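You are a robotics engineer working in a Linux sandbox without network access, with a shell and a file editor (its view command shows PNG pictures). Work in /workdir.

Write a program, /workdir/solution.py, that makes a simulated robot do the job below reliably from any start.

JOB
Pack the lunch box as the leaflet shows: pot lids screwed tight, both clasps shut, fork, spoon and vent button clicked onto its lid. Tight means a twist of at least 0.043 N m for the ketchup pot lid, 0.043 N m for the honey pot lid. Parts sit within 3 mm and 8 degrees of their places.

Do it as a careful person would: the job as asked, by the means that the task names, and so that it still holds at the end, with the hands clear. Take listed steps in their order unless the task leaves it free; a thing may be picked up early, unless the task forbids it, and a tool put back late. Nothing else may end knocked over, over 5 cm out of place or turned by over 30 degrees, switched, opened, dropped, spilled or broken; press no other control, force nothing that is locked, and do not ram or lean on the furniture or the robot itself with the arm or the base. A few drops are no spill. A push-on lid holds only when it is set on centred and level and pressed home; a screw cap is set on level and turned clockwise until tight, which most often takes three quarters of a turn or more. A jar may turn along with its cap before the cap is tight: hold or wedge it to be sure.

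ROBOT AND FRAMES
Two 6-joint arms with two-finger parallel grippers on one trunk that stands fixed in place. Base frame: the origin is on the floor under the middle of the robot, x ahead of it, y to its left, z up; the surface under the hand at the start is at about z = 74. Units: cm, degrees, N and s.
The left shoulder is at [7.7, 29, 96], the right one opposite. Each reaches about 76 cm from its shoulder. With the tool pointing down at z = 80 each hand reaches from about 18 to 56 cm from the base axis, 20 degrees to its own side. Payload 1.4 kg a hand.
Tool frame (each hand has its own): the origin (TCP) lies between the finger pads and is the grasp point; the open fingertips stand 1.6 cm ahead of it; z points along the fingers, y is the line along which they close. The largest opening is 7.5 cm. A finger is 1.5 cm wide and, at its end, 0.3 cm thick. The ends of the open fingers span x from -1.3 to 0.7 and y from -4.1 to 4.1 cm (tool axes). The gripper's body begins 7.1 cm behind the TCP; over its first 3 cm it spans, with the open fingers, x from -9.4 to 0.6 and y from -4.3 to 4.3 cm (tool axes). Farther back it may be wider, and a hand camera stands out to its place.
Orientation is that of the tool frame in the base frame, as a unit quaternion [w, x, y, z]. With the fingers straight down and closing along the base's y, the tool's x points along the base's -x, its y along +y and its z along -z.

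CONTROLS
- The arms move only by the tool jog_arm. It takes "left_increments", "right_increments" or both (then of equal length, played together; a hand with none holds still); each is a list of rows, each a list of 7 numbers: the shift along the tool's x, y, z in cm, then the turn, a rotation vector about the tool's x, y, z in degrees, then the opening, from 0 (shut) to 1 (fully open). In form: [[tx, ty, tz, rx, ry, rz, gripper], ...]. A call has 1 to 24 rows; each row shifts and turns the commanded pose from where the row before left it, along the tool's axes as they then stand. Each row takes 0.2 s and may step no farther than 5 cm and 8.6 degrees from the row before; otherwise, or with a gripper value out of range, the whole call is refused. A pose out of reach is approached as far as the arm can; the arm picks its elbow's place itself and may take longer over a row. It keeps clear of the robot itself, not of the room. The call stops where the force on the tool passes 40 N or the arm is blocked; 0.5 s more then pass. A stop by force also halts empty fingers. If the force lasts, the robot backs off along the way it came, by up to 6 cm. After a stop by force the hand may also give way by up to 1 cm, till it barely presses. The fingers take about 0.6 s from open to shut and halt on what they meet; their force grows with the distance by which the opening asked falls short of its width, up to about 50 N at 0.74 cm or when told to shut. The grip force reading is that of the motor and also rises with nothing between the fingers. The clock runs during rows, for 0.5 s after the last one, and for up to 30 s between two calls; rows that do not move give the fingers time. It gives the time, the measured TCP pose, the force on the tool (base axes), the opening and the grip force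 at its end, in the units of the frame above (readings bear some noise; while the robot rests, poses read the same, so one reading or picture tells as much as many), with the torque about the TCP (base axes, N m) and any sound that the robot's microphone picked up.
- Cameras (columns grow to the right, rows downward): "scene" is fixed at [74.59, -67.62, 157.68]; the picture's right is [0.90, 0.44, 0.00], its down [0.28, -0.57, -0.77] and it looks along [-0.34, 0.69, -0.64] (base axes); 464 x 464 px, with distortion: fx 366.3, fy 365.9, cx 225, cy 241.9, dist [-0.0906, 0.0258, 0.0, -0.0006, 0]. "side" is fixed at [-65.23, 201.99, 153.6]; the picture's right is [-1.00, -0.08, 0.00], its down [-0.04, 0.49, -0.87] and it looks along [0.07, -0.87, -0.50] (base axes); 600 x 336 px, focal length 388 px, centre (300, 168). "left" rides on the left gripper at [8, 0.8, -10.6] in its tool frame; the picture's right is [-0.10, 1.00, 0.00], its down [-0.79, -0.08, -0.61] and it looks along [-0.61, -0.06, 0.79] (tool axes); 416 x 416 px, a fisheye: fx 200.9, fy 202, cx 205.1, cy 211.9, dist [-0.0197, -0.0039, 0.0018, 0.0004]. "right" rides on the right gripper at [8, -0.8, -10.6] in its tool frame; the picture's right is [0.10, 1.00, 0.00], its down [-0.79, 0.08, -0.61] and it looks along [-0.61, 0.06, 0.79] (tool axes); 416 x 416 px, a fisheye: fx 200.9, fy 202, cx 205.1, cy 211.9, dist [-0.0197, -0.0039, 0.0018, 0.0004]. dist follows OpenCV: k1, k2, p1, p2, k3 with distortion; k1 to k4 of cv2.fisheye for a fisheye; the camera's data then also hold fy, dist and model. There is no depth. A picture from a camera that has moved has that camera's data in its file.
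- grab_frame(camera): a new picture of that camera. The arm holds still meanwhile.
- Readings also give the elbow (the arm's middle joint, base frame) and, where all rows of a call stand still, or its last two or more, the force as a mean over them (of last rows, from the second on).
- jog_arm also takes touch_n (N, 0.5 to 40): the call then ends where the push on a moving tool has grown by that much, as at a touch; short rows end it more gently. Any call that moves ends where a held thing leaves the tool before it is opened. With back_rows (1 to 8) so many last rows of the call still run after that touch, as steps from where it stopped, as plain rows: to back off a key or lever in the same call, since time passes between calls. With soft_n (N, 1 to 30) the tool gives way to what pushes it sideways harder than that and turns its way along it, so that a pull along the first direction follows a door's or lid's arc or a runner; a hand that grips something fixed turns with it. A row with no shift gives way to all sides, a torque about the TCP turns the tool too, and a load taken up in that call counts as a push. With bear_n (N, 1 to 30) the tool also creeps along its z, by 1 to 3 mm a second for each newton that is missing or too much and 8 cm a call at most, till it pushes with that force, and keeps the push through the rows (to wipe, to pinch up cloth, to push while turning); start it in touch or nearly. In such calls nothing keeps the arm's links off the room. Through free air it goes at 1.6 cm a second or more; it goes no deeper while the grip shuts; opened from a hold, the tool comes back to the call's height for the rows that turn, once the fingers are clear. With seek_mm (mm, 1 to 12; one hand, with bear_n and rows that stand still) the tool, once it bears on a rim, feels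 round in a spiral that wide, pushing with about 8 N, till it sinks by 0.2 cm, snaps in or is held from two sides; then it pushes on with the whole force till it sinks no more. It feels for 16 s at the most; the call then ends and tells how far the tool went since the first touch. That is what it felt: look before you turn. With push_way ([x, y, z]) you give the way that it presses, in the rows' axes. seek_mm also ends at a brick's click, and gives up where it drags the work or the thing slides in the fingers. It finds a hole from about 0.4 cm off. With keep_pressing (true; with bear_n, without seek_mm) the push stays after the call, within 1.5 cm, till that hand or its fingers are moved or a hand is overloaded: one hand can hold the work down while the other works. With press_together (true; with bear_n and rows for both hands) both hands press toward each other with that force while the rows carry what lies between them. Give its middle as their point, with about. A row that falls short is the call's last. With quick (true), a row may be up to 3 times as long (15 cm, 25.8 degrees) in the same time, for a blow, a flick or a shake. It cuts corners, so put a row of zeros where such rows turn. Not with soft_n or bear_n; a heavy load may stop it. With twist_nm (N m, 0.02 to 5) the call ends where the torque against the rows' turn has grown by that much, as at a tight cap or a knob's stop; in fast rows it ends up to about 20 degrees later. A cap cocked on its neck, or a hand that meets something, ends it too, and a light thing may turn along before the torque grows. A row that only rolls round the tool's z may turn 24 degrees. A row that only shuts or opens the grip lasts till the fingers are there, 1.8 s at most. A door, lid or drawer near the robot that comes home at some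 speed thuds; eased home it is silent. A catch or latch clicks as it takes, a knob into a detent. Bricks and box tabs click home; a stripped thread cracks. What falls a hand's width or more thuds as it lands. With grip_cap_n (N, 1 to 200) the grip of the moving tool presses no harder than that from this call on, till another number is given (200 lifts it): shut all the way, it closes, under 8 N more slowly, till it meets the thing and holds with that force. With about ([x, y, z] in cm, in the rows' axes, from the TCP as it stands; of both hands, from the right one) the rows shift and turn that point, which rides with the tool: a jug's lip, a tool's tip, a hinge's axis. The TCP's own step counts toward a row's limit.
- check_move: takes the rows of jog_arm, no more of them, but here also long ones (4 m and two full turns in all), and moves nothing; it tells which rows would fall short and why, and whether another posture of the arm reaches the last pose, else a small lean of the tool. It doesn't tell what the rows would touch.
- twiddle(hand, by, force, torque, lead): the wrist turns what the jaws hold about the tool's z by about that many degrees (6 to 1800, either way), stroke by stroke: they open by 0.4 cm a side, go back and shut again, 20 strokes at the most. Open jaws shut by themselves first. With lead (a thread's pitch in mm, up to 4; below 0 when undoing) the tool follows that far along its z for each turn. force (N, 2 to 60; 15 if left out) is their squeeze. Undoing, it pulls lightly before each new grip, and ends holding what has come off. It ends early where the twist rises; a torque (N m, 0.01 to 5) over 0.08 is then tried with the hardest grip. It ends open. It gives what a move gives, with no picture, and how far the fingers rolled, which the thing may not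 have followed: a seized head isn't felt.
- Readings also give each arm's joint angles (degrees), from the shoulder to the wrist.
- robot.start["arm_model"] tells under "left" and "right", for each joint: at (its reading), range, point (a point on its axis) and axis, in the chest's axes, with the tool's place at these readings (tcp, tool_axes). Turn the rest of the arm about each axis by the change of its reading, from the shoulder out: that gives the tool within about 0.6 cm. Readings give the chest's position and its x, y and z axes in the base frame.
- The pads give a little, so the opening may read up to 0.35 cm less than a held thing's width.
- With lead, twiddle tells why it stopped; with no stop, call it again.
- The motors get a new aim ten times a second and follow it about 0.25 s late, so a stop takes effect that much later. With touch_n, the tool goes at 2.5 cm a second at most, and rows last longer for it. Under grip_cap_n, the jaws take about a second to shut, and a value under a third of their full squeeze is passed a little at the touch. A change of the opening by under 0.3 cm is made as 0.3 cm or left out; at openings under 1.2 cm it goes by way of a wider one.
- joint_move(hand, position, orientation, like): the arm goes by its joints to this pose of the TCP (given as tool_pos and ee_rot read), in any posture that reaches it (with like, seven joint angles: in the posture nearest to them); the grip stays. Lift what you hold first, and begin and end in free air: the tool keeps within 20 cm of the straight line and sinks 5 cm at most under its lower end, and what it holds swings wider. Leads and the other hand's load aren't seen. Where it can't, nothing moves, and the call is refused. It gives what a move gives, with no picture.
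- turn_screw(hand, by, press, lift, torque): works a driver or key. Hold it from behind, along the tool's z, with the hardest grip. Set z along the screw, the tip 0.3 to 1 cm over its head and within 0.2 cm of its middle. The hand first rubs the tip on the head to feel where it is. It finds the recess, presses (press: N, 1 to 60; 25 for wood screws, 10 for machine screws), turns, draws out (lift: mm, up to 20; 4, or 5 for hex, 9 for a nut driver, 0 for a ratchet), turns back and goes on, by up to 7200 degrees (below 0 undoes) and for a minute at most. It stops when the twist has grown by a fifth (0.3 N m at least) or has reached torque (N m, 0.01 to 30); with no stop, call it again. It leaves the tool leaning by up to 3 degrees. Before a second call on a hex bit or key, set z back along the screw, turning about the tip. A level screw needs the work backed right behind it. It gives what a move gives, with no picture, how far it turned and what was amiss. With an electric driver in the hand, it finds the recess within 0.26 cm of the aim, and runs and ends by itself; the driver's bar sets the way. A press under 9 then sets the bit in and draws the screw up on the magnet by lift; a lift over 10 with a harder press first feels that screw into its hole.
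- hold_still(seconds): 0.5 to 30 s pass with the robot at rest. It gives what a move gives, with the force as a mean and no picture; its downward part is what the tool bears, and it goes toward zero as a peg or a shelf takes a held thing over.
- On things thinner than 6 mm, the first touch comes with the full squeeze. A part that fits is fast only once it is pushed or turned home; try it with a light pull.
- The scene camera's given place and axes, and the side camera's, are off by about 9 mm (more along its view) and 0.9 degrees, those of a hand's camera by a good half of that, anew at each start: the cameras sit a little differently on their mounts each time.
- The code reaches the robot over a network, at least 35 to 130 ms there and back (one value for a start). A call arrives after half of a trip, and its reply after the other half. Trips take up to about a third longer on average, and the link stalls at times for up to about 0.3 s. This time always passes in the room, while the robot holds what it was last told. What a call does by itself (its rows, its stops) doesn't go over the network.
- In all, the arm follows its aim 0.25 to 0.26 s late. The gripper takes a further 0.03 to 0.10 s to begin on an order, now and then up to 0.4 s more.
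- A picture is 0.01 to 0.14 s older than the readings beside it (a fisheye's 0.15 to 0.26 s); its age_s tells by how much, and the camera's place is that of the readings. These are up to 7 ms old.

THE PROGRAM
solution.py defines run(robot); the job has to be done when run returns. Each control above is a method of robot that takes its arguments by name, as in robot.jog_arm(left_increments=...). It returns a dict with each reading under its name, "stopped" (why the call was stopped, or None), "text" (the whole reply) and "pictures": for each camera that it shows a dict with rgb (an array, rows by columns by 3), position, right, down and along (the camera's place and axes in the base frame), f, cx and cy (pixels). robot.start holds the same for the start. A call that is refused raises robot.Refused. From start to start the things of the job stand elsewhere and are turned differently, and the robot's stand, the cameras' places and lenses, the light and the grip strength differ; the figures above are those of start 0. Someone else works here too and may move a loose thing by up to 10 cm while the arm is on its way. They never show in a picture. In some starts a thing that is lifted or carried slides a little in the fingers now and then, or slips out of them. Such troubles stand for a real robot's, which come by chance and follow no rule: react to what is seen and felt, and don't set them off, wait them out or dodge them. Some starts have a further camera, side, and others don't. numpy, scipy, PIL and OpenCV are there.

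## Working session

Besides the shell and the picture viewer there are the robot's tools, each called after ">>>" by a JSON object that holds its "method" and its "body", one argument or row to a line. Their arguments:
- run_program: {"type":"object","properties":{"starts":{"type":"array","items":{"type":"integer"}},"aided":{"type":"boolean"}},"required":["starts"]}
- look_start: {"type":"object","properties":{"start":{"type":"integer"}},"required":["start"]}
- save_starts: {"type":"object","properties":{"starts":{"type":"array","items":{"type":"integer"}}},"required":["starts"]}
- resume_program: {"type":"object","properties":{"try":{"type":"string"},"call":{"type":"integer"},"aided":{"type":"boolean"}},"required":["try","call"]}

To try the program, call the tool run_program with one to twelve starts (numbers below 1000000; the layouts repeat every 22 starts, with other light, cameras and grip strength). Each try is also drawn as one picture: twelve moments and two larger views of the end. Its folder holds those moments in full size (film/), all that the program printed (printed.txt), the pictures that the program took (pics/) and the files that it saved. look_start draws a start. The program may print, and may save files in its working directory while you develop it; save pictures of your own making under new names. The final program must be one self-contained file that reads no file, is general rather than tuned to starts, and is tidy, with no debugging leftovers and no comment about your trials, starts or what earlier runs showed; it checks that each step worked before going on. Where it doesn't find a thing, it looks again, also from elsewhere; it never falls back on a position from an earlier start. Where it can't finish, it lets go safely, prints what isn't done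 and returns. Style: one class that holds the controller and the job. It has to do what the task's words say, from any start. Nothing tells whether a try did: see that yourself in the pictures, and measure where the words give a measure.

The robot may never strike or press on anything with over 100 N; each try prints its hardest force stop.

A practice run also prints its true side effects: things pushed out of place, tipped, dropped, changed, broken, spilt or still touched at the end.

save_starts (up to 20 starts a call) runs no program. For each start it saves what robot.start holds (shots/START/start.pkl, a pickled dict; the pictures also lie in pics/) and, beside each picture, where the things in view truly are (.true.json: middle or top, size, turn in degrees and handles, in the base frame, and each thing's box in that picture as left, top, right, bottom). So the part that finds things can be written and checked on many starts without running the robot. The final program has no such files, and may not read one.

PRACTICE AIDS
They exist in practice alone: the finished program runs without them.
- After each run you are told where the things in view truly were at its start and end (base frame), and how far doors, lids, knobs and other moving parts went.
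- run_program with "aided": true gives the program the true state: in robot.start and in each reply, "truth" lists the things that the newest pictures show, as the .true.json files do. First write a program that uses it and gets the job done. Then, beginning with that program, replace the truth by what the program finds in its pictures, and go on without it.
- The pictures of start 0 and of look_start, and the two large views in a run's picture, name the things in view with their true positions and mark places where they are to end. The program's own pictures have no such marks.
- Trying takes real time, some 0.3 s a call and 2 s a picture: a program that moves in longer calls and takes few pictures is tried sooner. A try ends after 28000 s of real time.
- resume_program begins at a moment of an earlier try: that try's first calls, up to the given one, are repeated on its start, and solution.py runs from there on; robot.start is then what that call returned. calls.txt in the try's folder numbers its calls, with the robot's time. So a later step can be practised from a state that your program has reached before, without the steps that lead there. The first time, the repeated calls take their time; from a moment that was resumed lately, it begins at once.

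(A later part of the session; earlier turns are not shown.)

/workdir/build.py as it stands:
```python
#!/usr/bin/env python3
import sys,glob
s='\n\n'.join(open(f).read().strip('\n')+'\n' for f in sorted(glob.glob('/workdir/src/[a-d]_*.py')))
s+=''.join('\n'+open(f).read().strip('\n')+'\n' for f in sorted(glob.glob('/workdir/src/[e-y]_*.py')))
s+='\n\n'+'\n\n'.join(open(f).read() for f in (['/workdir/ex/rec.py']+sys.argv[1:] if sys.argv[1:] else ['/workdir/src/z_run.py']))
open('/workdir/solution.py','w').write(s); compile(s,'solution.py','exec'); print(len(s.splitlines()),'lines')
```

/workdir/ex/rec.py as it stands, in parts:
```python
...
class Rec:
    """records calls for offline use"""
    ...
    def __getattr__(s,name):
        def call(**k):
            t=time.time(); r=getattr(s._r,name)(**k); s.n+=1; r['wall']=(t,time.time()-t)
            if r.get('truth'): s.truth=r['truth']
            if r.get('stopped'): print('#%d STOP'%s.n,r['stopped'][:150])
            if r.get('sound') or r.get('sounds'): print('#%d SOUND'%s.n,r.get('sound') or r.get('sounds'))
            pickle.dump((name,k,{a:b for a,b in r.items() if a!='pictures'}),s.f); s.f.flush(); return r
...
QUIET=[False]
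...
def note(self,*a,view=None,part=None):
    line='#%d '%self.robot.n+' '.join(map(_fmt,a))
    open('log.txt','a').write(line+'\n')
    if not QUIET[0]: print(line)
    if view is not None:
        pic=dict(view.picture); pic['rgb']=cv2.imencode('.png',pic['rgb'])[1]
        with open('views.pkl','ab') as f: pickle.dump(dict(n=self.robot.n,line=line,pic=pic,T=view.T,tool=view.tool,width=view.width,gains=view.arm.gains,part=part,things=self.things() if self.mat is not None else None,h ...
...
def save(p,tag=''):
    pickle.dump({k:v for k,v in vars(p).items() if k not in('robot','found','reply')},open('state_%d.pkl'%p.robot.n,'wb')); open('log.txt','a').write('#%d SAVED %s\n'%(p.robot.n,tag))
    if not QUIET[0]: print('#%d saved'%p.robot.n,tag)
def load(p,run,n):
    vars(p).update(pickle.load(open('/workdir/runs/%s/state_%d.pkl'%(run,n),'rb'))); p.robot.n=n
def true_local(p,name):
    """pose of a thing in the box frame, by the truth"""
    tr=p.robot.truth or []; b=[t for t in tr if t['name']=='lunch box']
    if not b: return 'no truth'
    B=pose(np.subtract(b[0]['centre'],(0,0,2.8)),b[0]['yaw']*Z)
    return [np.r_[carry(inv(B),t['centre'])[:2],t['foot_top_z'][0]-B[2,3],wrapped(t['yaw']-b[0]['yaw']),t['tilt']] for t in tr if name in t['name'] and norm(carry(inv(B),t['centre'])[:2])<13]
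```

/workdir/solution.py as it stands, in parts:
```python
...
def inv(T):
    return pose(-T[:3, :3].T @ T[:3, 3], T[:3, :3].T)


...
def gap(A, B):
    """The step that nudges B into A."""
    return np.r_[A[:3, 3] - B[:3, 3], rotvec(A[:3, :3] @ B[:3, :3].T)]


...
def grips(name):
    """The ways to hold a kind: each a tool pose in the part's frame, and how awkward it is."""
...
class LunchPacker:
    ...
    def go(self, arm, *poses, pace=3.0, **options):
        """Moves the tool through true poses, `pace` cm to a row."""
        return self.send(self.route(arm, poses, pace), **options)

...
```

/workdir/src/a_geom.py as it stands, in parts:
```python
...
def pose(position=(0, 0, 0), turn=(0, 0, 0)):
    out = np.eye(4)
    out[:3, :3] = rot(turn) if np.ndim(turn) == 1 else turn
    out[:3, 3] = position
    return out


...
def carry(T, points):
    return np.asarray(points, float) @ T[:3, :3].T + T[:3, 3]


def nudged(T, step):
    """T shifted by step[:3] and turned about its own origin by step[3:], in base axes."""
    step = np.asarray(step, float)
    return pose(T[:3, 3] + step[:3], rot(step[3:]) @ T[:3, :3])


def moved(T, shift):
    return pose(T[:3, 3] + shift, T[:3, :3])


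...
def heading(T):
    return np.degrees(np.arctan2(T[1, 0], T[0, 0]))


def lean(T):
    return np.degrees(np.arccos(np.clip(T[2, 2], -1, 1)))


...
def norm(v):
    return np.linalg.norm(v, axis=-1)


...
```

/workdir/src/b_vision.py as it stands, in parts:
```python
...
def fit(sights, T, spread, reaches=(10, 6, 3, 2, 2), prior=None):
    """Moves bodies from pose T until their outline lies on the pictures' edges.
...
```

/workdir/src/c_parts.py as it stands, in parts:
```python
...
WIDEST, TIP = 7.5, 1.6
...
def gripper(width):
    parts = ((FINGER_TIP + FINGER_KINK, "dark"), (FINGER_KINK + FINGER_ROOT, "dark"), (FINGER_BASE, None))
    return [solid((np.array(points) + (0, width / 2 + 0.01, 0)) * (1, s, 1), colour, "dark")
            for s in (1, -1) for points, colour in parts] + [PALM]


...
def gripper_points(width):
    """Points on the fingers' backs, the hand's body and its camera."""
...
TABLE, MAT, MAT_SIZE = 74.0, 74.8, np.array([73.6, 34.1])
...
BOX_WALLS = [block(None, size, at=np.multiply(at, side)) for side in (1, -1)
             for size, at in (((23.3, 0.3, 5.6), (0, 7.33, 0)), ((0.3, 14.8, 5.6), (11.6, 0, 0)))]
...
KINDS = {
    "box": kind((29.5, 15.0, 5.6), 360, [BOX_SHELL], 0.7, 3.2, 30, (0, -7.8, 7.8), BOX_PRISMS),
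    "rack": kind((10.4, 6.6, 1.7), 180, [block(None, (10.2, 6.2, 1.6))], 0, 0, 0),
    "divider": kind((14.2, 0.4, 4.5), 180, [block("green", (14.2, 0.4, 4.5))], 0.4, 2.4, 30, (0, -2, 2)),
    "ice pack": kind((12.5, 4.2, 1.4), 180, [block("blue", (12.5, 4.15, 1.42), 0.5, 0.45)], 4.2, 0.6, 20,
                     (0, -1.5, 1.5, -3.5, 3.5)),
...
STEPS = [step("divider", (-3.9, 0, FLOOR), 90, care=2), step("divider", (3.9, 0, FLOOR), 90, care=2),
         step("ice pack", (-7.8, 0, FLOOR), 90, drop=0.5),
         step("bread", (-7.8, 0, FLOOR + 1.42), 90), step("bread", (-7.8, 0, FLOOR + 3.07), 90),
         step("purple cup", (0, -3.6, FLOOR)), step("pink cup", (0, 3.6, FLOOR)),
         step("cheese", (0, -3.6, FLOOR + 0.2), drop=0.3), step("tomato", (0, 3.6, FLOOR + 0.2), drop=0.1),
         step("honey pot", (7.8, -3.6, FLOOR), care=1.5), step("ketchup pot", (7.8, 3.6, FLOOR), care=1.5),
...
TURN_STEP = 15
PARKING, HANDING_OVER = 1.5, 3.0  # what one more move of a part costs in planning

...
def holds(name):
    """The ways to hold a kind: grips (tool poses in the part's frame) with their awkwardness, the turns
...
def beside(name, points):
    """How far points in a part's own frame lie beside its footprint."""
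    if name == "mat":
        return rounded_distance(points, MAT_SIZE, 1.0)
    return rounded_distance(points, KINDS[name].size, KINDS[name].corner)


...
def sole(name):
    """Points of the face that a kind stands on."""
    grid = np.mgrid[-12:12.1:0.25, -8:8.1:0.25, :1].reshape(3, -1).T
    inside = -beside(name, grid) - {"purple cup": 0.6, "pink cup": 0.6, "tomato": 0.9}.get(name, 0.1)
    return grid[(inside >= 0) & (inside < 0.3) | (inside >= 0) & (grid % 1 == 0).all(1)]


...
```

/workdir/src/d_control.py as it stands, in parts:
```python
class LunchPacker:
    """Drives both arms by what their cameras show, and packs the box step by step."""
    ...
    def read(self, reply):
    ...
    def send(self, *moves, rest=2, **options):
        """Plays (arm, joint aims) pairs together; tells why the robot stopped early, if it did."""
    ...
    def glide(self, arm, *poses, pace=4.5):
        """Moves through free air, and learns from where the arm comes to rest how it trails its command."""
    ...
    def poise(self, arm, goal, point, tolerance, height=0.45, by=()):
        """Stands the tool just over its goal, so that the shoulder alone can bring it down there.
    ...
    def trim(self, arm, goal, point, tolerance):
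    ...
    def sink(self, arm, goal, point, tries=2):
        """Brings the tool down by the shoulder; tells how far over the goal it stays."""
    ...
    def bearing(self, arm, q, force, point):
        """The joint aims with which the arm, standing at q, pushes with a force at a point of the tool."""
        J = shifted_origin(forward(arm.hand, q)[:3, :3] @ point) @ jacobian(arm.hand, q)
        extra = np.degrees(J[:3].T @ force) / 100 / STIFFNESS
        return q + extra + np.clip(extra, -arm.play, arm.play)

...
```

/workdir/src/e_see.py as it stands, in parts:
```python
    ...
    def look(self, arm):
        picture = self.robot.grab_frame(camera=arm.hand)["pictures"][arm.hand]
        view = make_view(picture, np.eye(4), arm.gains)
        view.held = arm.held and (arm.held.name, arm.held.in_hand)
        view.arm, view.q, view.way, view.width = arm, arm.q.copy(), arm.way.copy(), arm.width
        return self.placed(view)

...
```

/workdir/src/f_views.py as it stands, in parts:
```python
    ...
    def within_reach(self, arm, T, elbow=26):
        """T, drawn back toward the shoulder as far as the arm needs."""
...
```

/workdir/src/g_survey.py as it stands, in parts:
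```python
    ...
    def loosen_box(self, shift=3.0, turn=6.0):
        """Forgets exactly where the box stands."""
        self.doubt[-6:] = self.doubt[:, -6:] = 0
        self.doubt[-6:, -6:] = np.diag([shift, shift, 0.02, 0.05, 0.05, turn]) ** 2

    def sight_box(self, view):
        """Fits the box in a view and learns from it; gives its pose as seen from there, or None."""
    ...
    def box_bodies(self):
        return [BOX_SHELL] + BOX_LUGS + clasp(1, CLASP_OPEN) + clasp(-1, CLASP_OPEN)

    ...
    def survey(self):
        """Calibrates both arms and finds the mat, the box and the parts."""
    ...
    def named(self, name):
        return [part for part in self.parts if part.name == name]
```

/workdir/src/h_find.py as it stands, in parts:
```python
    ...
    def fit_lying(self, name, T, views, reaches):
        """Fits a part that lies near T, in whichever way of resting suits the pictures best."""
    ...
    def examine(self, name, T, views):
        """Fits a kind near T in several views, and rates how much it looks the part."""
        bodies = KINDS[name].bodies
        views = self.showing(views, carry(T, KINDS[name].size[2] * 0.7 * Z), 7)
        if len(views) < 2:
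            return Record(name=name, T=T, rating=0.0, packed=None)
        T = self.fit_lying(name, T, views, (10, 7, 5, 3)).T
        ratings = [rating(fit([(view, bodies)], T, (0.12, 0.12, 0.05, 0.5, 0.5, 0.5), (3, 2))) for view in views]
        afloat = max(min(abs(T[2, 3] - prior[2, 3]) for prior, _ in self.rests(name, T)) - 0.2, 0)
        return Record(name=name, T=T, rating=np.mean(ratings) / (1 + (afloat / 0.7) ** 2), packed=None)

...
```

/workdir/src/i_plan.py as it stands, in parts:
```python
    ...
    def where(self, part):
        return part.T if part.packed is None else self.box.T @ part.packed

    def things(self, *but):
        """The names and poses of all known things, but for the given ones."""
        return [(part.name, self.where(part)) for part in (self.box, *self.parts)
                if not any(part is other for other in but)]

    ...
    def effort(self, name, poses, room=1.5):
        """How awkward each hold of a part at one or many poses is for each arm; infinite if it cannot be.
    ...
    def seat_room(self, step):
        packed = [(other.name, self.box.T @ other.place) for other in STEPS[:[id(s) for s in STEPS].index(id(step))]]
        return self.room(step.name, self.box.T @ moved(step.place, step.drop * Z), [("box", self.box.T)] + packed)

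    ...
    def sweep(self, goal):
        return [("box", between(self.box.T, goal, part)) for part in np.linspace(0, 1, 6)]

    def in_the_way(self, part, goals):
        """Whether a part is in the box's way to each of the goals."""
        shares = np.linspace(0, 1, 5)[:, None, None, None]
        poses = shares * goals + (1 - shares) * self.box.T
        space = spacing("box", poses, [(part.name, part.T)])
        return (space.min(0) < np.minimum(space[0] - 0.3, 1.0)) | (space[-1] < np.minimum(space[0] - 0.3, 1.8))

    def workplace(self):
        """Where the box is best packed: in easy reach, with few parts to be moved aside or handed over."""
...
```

```bash
cd /workdir && cat > src/j_handle.py <<'E'
    # ------------------------------------------------------------ handling the parts

    def among(self, view, part):
        """The view with all that may hide the part as its blockers."""
        near = self.where(part)[:3, 3] if part is not view.arm.held else view.tool[:3, 3]
        blockers = [(body, view.tool) for body in gripper(round(view.width, 1))]
        for name, T in self.things(part, view.arm.held):
            away = beside(name, carry(inv(T), near))
            if name == "box":
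                blockers += [(body, T) for body in BOX_WALLS + self.box_bodies()[1:]]
            elif away < 12 and not (name.endswith("cup") and away < 0):
                blockers += [(body, T) for body in KINDS[name].bodies]
        return Record(**{**vars(view), "blockers": blockers})

    def lowest(self, arm, T):
        points = gripper_points(0.0)
        if arm.held:
            points = np.concatenate([points, carry(arm.held.in_hand, sole(arm.held.name))])
        return carry(T, points)[:, 2].min()

    def travel(self, arm, T):
        """Takes the tool to T, no higher than it must to clear what lies on the way."""
        here = self.tool(arm)
        way = np.linspace(here[:3, 3], T[:3, 3], 16)
        width = 7 + (KINDS[arm.held.name].size[0] / 2 if arm.held else 0)
        top = max([MAT] + [place[2, 3] + KINDS[name].size[2] for name, place in self.things(arm.held)
                           if beside(name, carry(inv(place), way)).min() < width])
        rises = [top + 2.0 - self.lowest(arm, end) for end in (here, T)]
        poses = [self.within_reach(arm, moved(end, rise * Z)) for end, rise in zip((here, T), rises) if rise > 0.4]
        self.glide(arm, *poses, self.within_reach(arm, T), pace=3.0 if arm.held else 4.5)

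    def locate(self, part, view):
        """Finds a lying part anew from close by."""
        if part.packed is not None:
            return self.inspect(part, view)
        found = self.fit_lying(part.name, part.T, [self.among(view, part)], (16, 12, 8, 5, 3))
        self.note("locate", part.name, gap(found.T, part.T), lean(found.T), found.support, found.miss, view=view, part=(part.name, found.T))
        if found.support < 0.5:
            raise LookupError(f"the {part.name} is not where it was")
        part.T = found.T

    def inspect(self, part, view):
        """Finds anew how a part lies in or on the box."""
        box = self.seen_box(view)
        found = fit([(self.among(view, part), KINDS[part.name].bodies)], box @ part.packed,
                    (0.5, 0.5, 0.06, 0.5, 0.5, 5), (8, 5, 3, 2, 2))
        self.note("inspect", part.name, gap(inv(box) @ found.T, part.packed), found.support, found.miss, view=view, part=(part.name, found.T))
        if found.support < 0.35:
            raise LookupError(f"the {part.name} is not where it was")
        part.packed = inv(box) @ found.T

    def seen_box(self, view):
        box = self.sight_box(view)
        if box is None:
            self.loosen_box(1.2, 4)
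            box = self.sight_box(view)
        if box is None:
            self.note("nobox", view.support, view=view)
            raise LookupError("the box is not where it was")
        return box

    def measure(self, arm, view, slide=0.15):
        """Finds how the held part sits in the fingers."""
        part = arm.held
        axes = np.kron(np.eye(2), view.tool[:3, :3])
        spread = axes @ np.diag(np.array([slide, 0.08, slide, 1.5, 20 * slide, 1.5]) ** 2) @ axes.T
        found = fit([(self.among(view, part), KINDS[part.name].bodies)], view.tool @ part.in_hand, spread, (8, 5, 3, 2, 2))
        self.note("measure", part.name, gap(inv(view.tool) @ found.T, part.in_hand), found.support, found.miss,
                  view=view, part=(part.name, found.T))
        if not part.name.endswith("cup"):
            part.in_hand = inv(view.tool) @ found.T

    def pick(self, part, putting):
        """Takes a part in the way that best suits where it is to go; gives the plan."""
        kind, ways = KINDS[part.name], holds(part.name)
        for _ in range(4):
            plan = self.plan(part, putting)
            if plan.cost == np.inf:
                raise LookupError(f"the {part.name} is out of reach")
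            arm, before = plan.arm, self.where(part)
            self.note("PLAN", part.name, arm.hand, plan.cost, 180 - lean(ways.grips[plan.grip]), plan.room)
            self.use(arm)
            arm.opening = min(kind.width + 0.2 + 1.1 * plan.room, WIDEST)
            self.travel(arm, moved(before @ ways.tools[plan.grip, plan.take], 5 * Z))
            if part is self.box:
                self.seen_box(self.look(arm))
            else:
                self.locate(part, self.look(arm))
            T = self.where(part)
            room = self.room(part.name, T, self.things(part))
            if norm(T[:3, 3] - before[:3, 3]) < 2 and room[plan.grip, plan.take] > 0.5 * plan.room \
                    and self.effort(part.name, T, room)[int(arm is self.arms[1]), plan.grip, plan.take] < np.inf:
                break
        T, grip = T @ ways.turns[plan.take], ways.grips[plan.grip]
        goal = T @ grip
        self.poise(arm, goal, TIP * Z, 0.15, 0.35, by=[moved(goal, max(kind.size[2] - kind.tips + 0.7, 2) * Z)])
        self.sink(arm, moved(goal, 0.05 * Z), TIP * Z)
        self.note("down", gap(self.tool(arm), goal))
        self.grip(arm, 0.25 if part.name.endswith("cup") else 0, kind.squeeze, rest=4)
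        self.note("picked", gap(self.tool(arm), goal), arm.width, self.reply[arm.hand + "_grasp_force"])
        if abs(arm.width - kind.width) > 0.7:
            raise LookupError(f"the fingers missed the {part.name}")
        part.in_hand = nudged(inv(grip), gap(inv(self.tool(arm)) @ T, inv(grip)) * (1, 0, 1, 0, 1, 0))
        part.T, part.packed, arm.held = T, None, part
        return plan

    def lift(self, arm, height=4.0):
        self.go(arm, self.within_reach(arm, moved(self.tool(arm), height * Z)), pace=1.8, rest=0)

    def sighted(self, arm, place, slide):
        """The tool pose that brings the held part to a place in the box, by a new picture of both."""
        view = self.look(arm)
        self.seen = self.seen_box(view)
        self.measure(arm, view, slide)
        return self.seen @ place @ inv(arm.held.in_hand)

    def astray(self, arm, place):
        """How far the held part is from a place in the box."""
        return gap(inv(self.seen) @ self.tool(arm) @ arm.held.in_hand, place)

    def push(self, arm, forces, point, q=None):
        """Pushes down with these forces in turn, one to a row."""
        q = arm.q.copy() if q is None else q
        return self.send((arm, [self.bearing(arm, q, -force * Z, point) for force in forces]), rest=0)

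    def release(self, arm, room):
        """Opens the fingers as far as there is room."""
        part = arm.held
        part.T, arm.held = self.tool(arm) @ part.in_hand, None
        self.grip(arm, max(KINDS[part.name].width + 0.25 + min(room, 1.0), 1.25))

    def rise(self, arm, height):
        """Draws the fingertips straight up to a height."""
        tool = self.tool(arm)
        self.go(arm, self.within_reach(arm, moved(tool, max(height - self.lowest(arm, tool), 1) * Z)), pace=1.3)

    def set_aside(self, part, spot):
        plan = self.pick(part, spot.effort)
        arm, T = plan.arm, spot.T @ holds(part.name).turns[plan.put]
        self.lift(arm)
        self.travel(arm, moved(T @ inv(part.in_hand), 2.5 * Z))
        self.measure(arm, self.look(arm), 0.3)
        goal = T @ inv(part.in_hand)
        self.poise(arm, goal, part.in_hand[:3, 3], 0.3, 0.3)
        self.sink(arm, moved(goal, -0.1 * Z), part.in_hand[:3, 3])
        self.release(arm, 1.0)
        self.rise(arm, MAT + 5)
        self.locate(part, self.look(arm))
E
cat > src/k_steps.py <<'E'
    # ------------------------------------------------------------ the steps of the job

    def bring_box(self):
        """Clears the way and slides the box to where both hands reach it well."""
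        goal = self.workplace()
        self.note("GOAL", goal[:2, 3], heading(goal), [part.name for part in self.parts if self.in_the_way(part, goal[None])[0]])
        if np.allclose(goal, self.box.T):
            return
        for part in self.parts:
            if self.in_the_way(part, goal[None])[0]:
                step = next(step for step in STEPS if step.name == part.name)
                self.set_aside(part, self.spot(part, step, goal, self.sweep(goal)))
        plan = self.pick(self.box, self.effort("box", goal, self.room("box", goal, self.things(self.box))))
        arm, end = plan.arm, goal @ inv(self.box.in_hand)
        self.go(arm, moved(self.tool(arm), 0.5 * Z), moved(end, 0.5 * Z), end, pace=1.0)
        self.release(arm, 1.5)
        self.box.T = pose((*self.box.T[:2, 3], MAT), heading(self.box.T) * Z)
        self.rise(arm, MAT + 9)
        self.loosen_box(1.0, 4)
        self.seen_box(self.look(arm))
        self.note("box at", gap(self.box.T, goal))

    def fetch(self, step):
        """Takes up the part for a step, by way of a free place if no one hand can do it all."""
        room = self.seat_room(step)
        seating = self.seating(step, self.box.T, room)
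        part = min((part for part in self.named(step.name) if part.step in (None, step)),
                   key=lambda part: (part.step is None, self.plan(part, seating).cost))
        part.step, cost = step, self.plan(part, seating).cost
        if cost > 2 * seating.min() + 3:
            spot = self.spot(part, step, self.box.T)
            if spot.cost + 2 < cost:
                self.set_aside(part, spot)
        plan = self.pick(part, seating)
        self.lift(plan.arm)
        return plan.arm, moved(step.place, step.drop * Z) @ holds(step.name).turns[plan.put], room[plan.grip, plan.put]

    def pack(self, step):
        arm, place, room = self.fetch(step)
        part = arm.held
        if step.name == "box lid":
            self.cover(arm, place)
        else:
            self.travel(arm, moved(self.box.T @ place @ inv(part.in_hand), max(7 - place[2, 3], 2.8) * Z))
            goal = self.sighted(arm, place, 0.3)
            put = {"divider": self.slot, "pot": self.seat, "lid": self.screw, "button": self.click, "spoon": self.click,
                   "fork": self.click}.get(step.name.split()[-1], self.lay)
            put(arm, place, goal)
        self.note("put", self.astray(arm, place), arm.q[2], room)
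        self.release(arm, room)
        part.packed = moved(place, -step.drop * Z)
        self.rise(arm, MAT + max(7, place[2, 3] + 5))
        self.inspect(part, self.look(arm))
        self.note("END", step.name, gap(part.packed, moved(place, -step.drop * Z)), *true_local(self, step.name))

    def aligned(self, arm, place, goal, height):
        """Lines the held part up over its place, at the height where it begins to enter; gives the goal anew."""
        self.poise(arm, moved(goal, height * Z), arm.held.in_hand[:3, 3], 0.06)
        goal = self.sighted(arm, place, 0.05)
        self.trim(arm, moved(goal, height * Z), arm.held.in_hand[:3, 3], 0.035)
        self.note("aligned", self.astray(arm, place))
        return goal

    def lay(self, arm, place, goal):
        foot = arm.held.in_hand[:3, 3]
        self.poise(arm, goal, foot, 0.06, by=[moved(goal, max(6 - place[2, 3], 1.5) * Z)])
        self.sink(arm, moved(goal, -0.05 * Z), foot)

    def slot(self, arm, place, goal):
        goal = self.aligned(arm, place, goal, 5.2)
        foot = arm.held.in_hand[:3, 3]
        self.sink(arm, moved(goal, 5.0 * Z), foot)
        self.trim(arm, moved(goal, 4.3 * Z), foot, 0.035)
        self.sink(arm, moved(goal, 4.0 * Z), foot)
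        self.note("rib", self.astray(arm, place))
        self.go(arm, moved(goal, 3.2 * Z), pace=0.6, rest=0)
        self.note("in", self.astray(arm, place))
        self.go(arm, moved(goal, -0.1 * Z), pace=0.6)

    def seat(self, arm, place, goal):
        self.go(arm, moved(goal, 5.5 * Z), pace=1.3, rest=0)
        goal = self.aligned(arm, place, goal, 0.55)
        foot = arm.held.in_hand[:3, 3]
        self.sink(arm, moved(goal, -0.05 * Z), foot)
        self.note("sunk", self.astray(arm, place))
        self.push(arm, (3, 6, 6, 3, 0), foot)
E
python3 - <<'E'
s=open('/workdir/src/h_find.py').read()
s=s.replace("packed=None)","packed=None, step=None)")
open('/workdir/src/h_find.py','w').write(s)
s=open('/workdir/ex/rec.py').read()
s=s.replace('''    tr=p.robot.truth or [];''','''    name={'purple cup':'purple','pink cup':'pink','box lid':'box lid'}.get(name,name); tr=p.robot.truth or [];''')
s=s.replace("if name in t['name'] and","if name in t['name'] and ('lid' in name or 'lid' not in t['name']) and")
s=s.replace("def load(p,run,n):\n    vars(p).update(pickle.load(open('/workdir/runs/%s/state_%d.pkl'%(run,n),'rb'))); p.robot.n=n","""def load(p,run,n):
    vars(p).update(pickle.load(open('/workdir/runs/%s/state_%d.pkl'%(run,n),'rb'))); p.robot.n=n
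    for k in p.parts:
        if getattr(k,'step',None): k.step=next(s for s in STEPS if s.name==k.step.name and np.allclose(s.place,k.step.place,atol=.5))""")
s=s.replace("if r.get('sound') or r.get('sounds'): print('#%d SOUND'%s.n,r.get('sound') or r.get('sounds'))","""snd=[l for l in r.get('text','').split('\\n') if 'sound' in l.lower() or 'click' in l.lower() or 'thud' in l.lower()]
            if snd or r.get('stopped'): open('log.txt','a').write('#%d !! %s %s\\n'%(s.n,snd,(r.get('stopped') or '')[:110]))""")
s=s.replace("            if r.get('stopped'): print('#%d STOP'%s.n,r['stopped'][:150])\n","")
open('/workdir/ex/rec.py','w').write(s)
E
cat > ex/e9.py <<'E'
def run(robot):
    robot=Rec(robot); p=LunchPacker(robot); QUIET[0]=True; t=time.time()
    p.screw=p.click=None
    p.survey(); save(p,'survey'); p.bring_box(); save(p,'box')
    for st in STEPS[:11]:
        p.pack(st); save(p,st.name)
    print(time.time()-t)
E
sed -i 's/PARKING, HANDING_OVER = 1.5, 3.0/PARKING, HANDING_OVER = 2.5, 3.5/' src/c_parts.py
./build.py ex/e9.py
```

```text
1634 lines
```

>>> {"method": "run_program", "body": {
  "starts": [3,9,10,14],
  "aided": true
}}

```text
start 3: the program crashed; ended at 204 s after 110 calls; force stops 0; side effects: none; picture: runs/018_start3/film.png
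truly, at the start (base frame, cm): lunch box middle [48.5, -9.0, 77.6], turned -90.0 degrees; divider middle [49.0, -29.3, 77.5], turned -90.0 degrees; divider middle [49.0, -33.7, 77.5], turned -90.0 degrees; ice pack middle [55.9, -47.4, 75.2], turned 128.0 degrees; egg bread finger middle [35.4, -47.2, 75.3], turned -95.0 degrees; egg bread finger middle [34.4, -40.9, 75.6], turned -95.0 degrees; pink snack cup middle [24.9, -16.5, 76.1], turned -144.0 degrees; purple snack cup middle [29.3, -31.8, 76.1], turned -139.0 degrees; cherry tomato middle [36.7, -27.5, 76.2], turned -90.0 degrees; round cheese middle [22.5, -2.5, 75.5], turned -86.0 degrees; ketchup pot middle [26.6, -24.2, 76.5], turned 91.0 degrees; honey pot middle [25.7, 8.2, 76.5], turned 161.0 degrees; lunch box lid middle [45.6, 29.4, 76.1], turned -76.0 degrees; ketchup pot lid middle [54.2, 11.2, 75.4], turned -70.0 degrees; honey pot lid middle [24.4, 19.1, 75.4], turned -51.0 degrees; lunch fork middle [36.3, -1.0, 75.3], turned -90.0 degrees
truly, at the end (base frame, cm): lunch box middle [40.0, -7.0, 77.6], turned -68.0 degrees; divider middle [49.0, -28.9, 77.5], turned -90.0 degrees; divider middle [38.6, -3.4, 77.4], turned -67.0 degrees; ice pack middle [55.9, -47.4, 75.2], turned 128.0 degrees; egg bread finger middle [35.4, -47.2, 75.3], turned -95.0 degrees; egg bread finger middle [34.4, -40.9, 75.6], turned -95.0 degrees; pink snack cup middle [24.9, -16.5, 76.1], turned -144.0 degrees; purple snack cup middle [29.3, -31.8, 76.1], turned -139.0 degrees; cherry tomato middle [36.7, -27.5, 76.2], turned -90.0 degrees; round cheese middle [22.4, -2.5, 75.4], turned -86.0 degrees; ketchup pot middle [26.6, -24.2, 76.5], turned 91.0 degrees; honey pot middle [25.7, 8.2, 76.5], turned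 161.0 degrees; lunch box lid middle [45.6, 29.4, 76.1], turned -76.0 degrees; ketchup pot lid middle [54.2, 11.2, 75.4], turned -70.0 degrees; honey pot lid middle [24.4, 19.1, 75.4], turned -51.0 degrees; lunch fork middle [30.2, -12.9, 75.3], turned -60.0 degrees
Traceback (most recent call last):
  File "solution.py", line 1633, in run
    p.pack(st); save(p,st.name)
    ~~~~~~^^^^
  File "solution.py", line 1538, in pack
    arm, place, room = self.fetch(step)
                       ~~~~~~~~~~^^^^^^
  File "solution.py", line 1526, in fetch
    part = min((part for part in self.named(step.name) if part.step in (None, step)),
  File "solution.py", line 1526, in <genexpr>
    part = min((part for part in self.named(step.name) if part.step in (None, step)),
                                                          ^^^^^^^^^^^^^^^^^^^^^^^^^
ValueError: The truth value of an array with more than one element is ambiguous. Use a.any() or a.all()

start 9: the program crashed; ended at 150 s after 73 calls; force stops 0; side effects: none; picture: runs/018_start9/film.png
truly, at the start (base frame, cm): lunch box middle [52.1, -9.6, 77.6], turned 93.0 degrees; divider middle [49.4, -28.4, 77.5], turned -90.0 degrees; divider middle [49.3, -32.8, 77.5], turned -90.0 degrees; ice pack middle [34.2, -48.5, 74.7], turned -91.0 degrees; egg bread finger middle [49.2, -39.9, 75.6], turned 66.0 degrees; egg bread finger middle [27.7, -39.3, 75.6], turned 89.0 degrees; pink snack cup middle [26.2, -15.3, 76.1], turned 138.0 degrees; purple snack cup middle [28.2, -32.1, 76.1], turned 91.0 degrees; cherry tomato middle [37.1, -26.6, 76.2], turned -90.0 degrees; round cheese middle [32.4, -5.4, 75.8], turned 91.0 degrees; ketchup pot middle [26.3, -2.3, 76.5], turned -9.0 degrees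; honey pot middle [22.0, 13.9, 76.1], turned -74.0 degrees; lunch box lid middle [48.0, 24.4, 76.2], turned 72.0 degrees; ketchup pot lid middle [29.8, 13.6, 75.4], turned -92.0 degrees; honey pot lid middle [24.7, 25.2, 75.4], turned -30.0 degrees; lunch fork middle [36.7, -0.1, 75.3], turned -90.0 degrees
truly, at the end (base frame, cm): lunch box middle [52.1, -9.6, 77.6], turned 93.0 degrees; divider middle [49.4, -28.4, 77.5], turned -90.0 degrees; divider middle [49.3, -32.8, 77.5], turned -90.0 degrees; ice pack middle [34.2, -48.5, 74.7], turned -91.0 degrees; egg bread finger middle [49.2, -39.9, 75.6], turned 66.0 degrees; egg bread finger middle [27.7, -39.3, 75.6], turned 89.0 degrees; pink snack cup middle [26.2, -15.3, 76.1], turned 138.0 degrees; purple snack cup middle [28.2, -32.1, 76.1], turned 91.0 degrees; cherry tomato middle [37.1, -26.6, 76.2], turned -90.0 degrees; round cheese middle [36.6, -33.8, 75.8], turned 32.0 degrees; ketchup pot middle [26.3, -2.3, 76.5], turned -9.0 degrees; honey pot middle [22.0, 13.9, 76.1], turned -74.0 degrees; lunch box lid middle [48.0, 24.4, 76.2], turned 72.0 degrees; ketchup pot lid middle [29.8, 13.6, 75.4], turned -92.0 degrees; honey pot lid middle [24.7, 25.2, 75.4], turned -30.0 degrees; lunch fork middle [36.7, -0.1, 75.3], turned -90.0 degrees
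Traceback (most recent call last):
  File "solution.py", line 1631, in run
    p.survey(); save(p,'survey'); p.bring_box(); save(p,'box')
                                  ~~~~~~~~~~~^^
  File "solution.py", line 1511, in bring_box
    self.set_aside(part, self.spot(part, step, goal, self.sweep(goal)))
    ~~~~~~~~~~~~~~^^^^^^^^^^^^^^^^^^^^^^^^^^^^^^^^^^^^^^^^^^^^^^^^^^^^^
  File "solution.py", line 1498, in set_aside
    self.locate(part, self.look(arm))
    ~~~~~~~~~~~^^^^^^^^^^^^^^^^^^^^^^
  File "solution.py", line 1389, in locate
    raise LookupError(f"the {part.name} is not where it was")
LookupError: the vent button is not where it was

start 10: the program crashed; ended at 260 s after 150 calls; force stops 1, the hardest at 40 N; side effects: none; picture: runs/018_start10/film.png
truly, at the start (base frame, cm): lunch box middle [54.7, -7.2, 77.6], turned -73.0 degrees; divider middle [54.0, -34.3, 77.5], turned -90.0 degrees; divider middle [54.0, -38.7, 77.5], turned -90.0 degrees; ice pack middle [50.0, -49.7, 75.5], turned 126.0 degrees; egg bread finger middle [37.0, -39.5, 75.6], turned -87.0 degrees; egg bread finger middle [33.7, -45.7, 75.6], turned -77.0 degrees; pink snack cup middle [27.6, -21.3, 75.9], turned -158.0 degrees; purple snack cup middle [30.6, -32.3, 76.1], turned -85.0 degrees; cherry tomato middle [41.7, -32.5, 76.2], turned -90.0 degrees; round cheese middle [35.3, 0.6, 75.8], turned -36.0 degrees; ketchup pot middle [27.4, 1.9, 76.2], turned -32.0 degrees; honey pot middle [31.0, 24.4, 76.1], turned 81.0 degrees; lunch box lid middle [51.2, 23.1, 76.1], turned -38.0 degrees; ketchup pot lid middle [27.9, 9.7, 75.2], turned 38.0 degrees; honey pot lid middle [32.7, 17.0, 75.4], turned -90.0 degrees; lunch fork middle [41.3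, -6.0, 75.3], turned -90.0 degrees
truly, at the end (base frame, cm): lunch box middle [40.6, -4.0, 77.6], turned -91.0 degrees; divider middle [40.7, 0.0, 77.4], turned -91.0 degrees; divider middle [54.0, -38.7, 77.5], turned -90.0 degrees; ice pack middle [50.0, -49.7, 75.5], turned 126.0 degrees; egg bread finger middle [37.0, -39.5, 75.6], turned -87.0 degrees; egg bread finger middle [33.7, -45.7, 75.6], turned -77.0 degrees; pink snack cup middle [27.5, -21.3, 75.9], turned -157.0 degrees; purple snack cup middle [30.6, -32.3, 76.1], turned -85.0 degrees; cherry tomato middle [41.7, -32.5, 76.2], turned -90.0 degrees; round cheese middle [49.3, -27.9, 75.8], turned -86.0 degrees; ketchup pot middle [27.4, 1.9, 76.2], turned -32.0 degrees; honey pot middle [31.0, 24.4, 76.1], turned 81.0 degrees; lunch box lid middle [51.2, 23.1, 76.1], turned -38.0 degrees; ketchup pot lid middle [27.9, 9.7, 75.2], turned 38.0 degrees; honey pot lid middle [32.7, 17.0, 75.4], turned -90.0 degrees; lunch fork middle [45.8, -45.7, 75.3], turned -150.0 degrees
Traceback (most recent call last):
  File "solution.py", line 1633, in run
    p.pack(st); save(p,st.name)
    ~~~~~~^^^^
  File "solution.py", line 1538, in pack
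    arm, place, room = self.fetch(step)
                       ~~~~~~~~~~^^^^^^
  File "solution.py", line 1526, in fetch
    part = min((part for part in self.named(step.name) if part.step in (None, step)),
  File "solution.py", line 1526, in <genexpr>
    part = min((part for part in self.named(step.name) if part.step in (None, step)),
                                                          ^^^^^^^^^^^^^^^^^^^^^^^^^
ValueError: The truth value of an array with more than one element is ambiguous. Use a.any() or a.all()

start 14: the program crashed; ended at 236 s after 123 calls; force stops 0; side effects: none; picture: runs/018_start14/film.png
truly, at the start (base frame, cm): lunch box middle [55.2, 3.2, 77.6], turned -90.0 degrees; divider middle [55.9, -17.0, 77.5], turned -90.0 degrees; divider middle [55.9, -21.4, 77.5], turned -90.0 degrees; ice pack middle [59.6, -31.4, 75.5], turned 70.0 degrees; egg bread finger middle [40.1, -22.7, 75.6], turned 74.0 degrees; egg bread finger middle [29.8, -33.2, 75.3], turned 21.0 degrees; pink snack cup middle [33.2, -11.0, 76.1], turned 2.0 degrees; purple snack cup middle [29.4, -19.0, 75.9], turned -75.0 degrees; cherry tomato middle [43.5, -15.3, 76.2], turned -90.0 degrees; round cheese middle [57.3, 20.1, 75.8], turned -79.0 degrees; ketchup pot middle [28.5, 29.4, 76.1], turned 132.0 degrees; honey pot middle [28.6, -2.1, 76.1], turned -165.0 degrees; lunch box lid middle [51.5, 31.7, 76.2], turned 0.0 degrees; ketchup pot lid middle [28.5, 21.6, 75.1], turned -53.0 degrees; honey pot lid middle [33.5, 40.2, 75.3], turned -117.0 degrees; lunch fork middle [42.9, 11.1, 75.3], turned -90.0 degrees
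truly, at the end (base frame, cm): lunch box middle [43.3, 1.3, 77.6], turned -66.0 degrees; divider middle [55.9, -16.7, 77.5], turned -90.0 degrees; divider middle [41.7, 4.9, 77.4], turned -66.0 degrees; ice pack middle [59.6, -31.4, 75.5], turned 70.0 degrees; egg bread finger middle [40.1, -22.7, 75.6], turned 74.0 degrees; egg bread finger middle [29.8, -33.2, 75.3], turned 21.0 degrees; pink snack cup middle [33.2, -11.0, 76.1], turned 2.0 degrees; purple snack cup middle [29.3, -19.0, 75.9], turned -75.0 degrees; cherry tomato middle [47.4, -30.4, 76.2], turned -120.0 degrees; round cheese middle [57.3, 20.1, 75.8], turned -79.0 degrees; ketchup pot middle [28.4, 29.4, 76.1], turned 132.0 degrees; honey pot middle [28.6, -2.1, 76.1], turned -165.0 degrees; lunch box lid middle [51.5, 31.7, 76.2], turned 0.0 degrees; ketchup pot lid middle [28.5, 21.6, 75.1], turned -53.0 degrees; honey pot lid middle [33.5, 40.2, 75.3], turned -117.0 degrees; lunch fork middle [38.5, -28.9, 75.3], turned 150.0 degrees
Traceback (most recent call last):
  File "solution.py", line 1633, in run
    p.pack(st); save(p,st.name)
    ~~~~~~^^^^
  File "solution.py", line 1538, in pack
    arm, place, room = self.fetch(step)
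                       ~~~~~~~~~~^^^^^^
  File "solution.py", line 1526, in fetch
    part = min((part for part in self.named(step.name) if part.step in (None, step)),
  File "solution.py", line 1526, in <genexpr>
    part = min((part for part in self.named(step.name) if part.step in (None, step)),
                                                          ^^^^^^^^^^^^^^^^^^^^^^^^^
ValueError: The truth value of an array with more than one element is ambiguous. Use a.any() or a.all()
```

```bash
cd /workdir && wc -l src/*.py ex/rec.py ex/e9.py build.py
```

```text
  199 src/a_geom.py
  309 src/b_vision.py
  245 src/c_parts.py
  186 src/d_control.py
   44 src/e_see.py
   30 src/f_views.py
  101 src/g_survey.py
  102 src/h_find.py
  122 src/i_plan.py
  148 src/j_handle.py
   86 src/k_steps.py
   38 ex/rec.py
    7 ex/e9.py
    6 build.py
 1623 total
```

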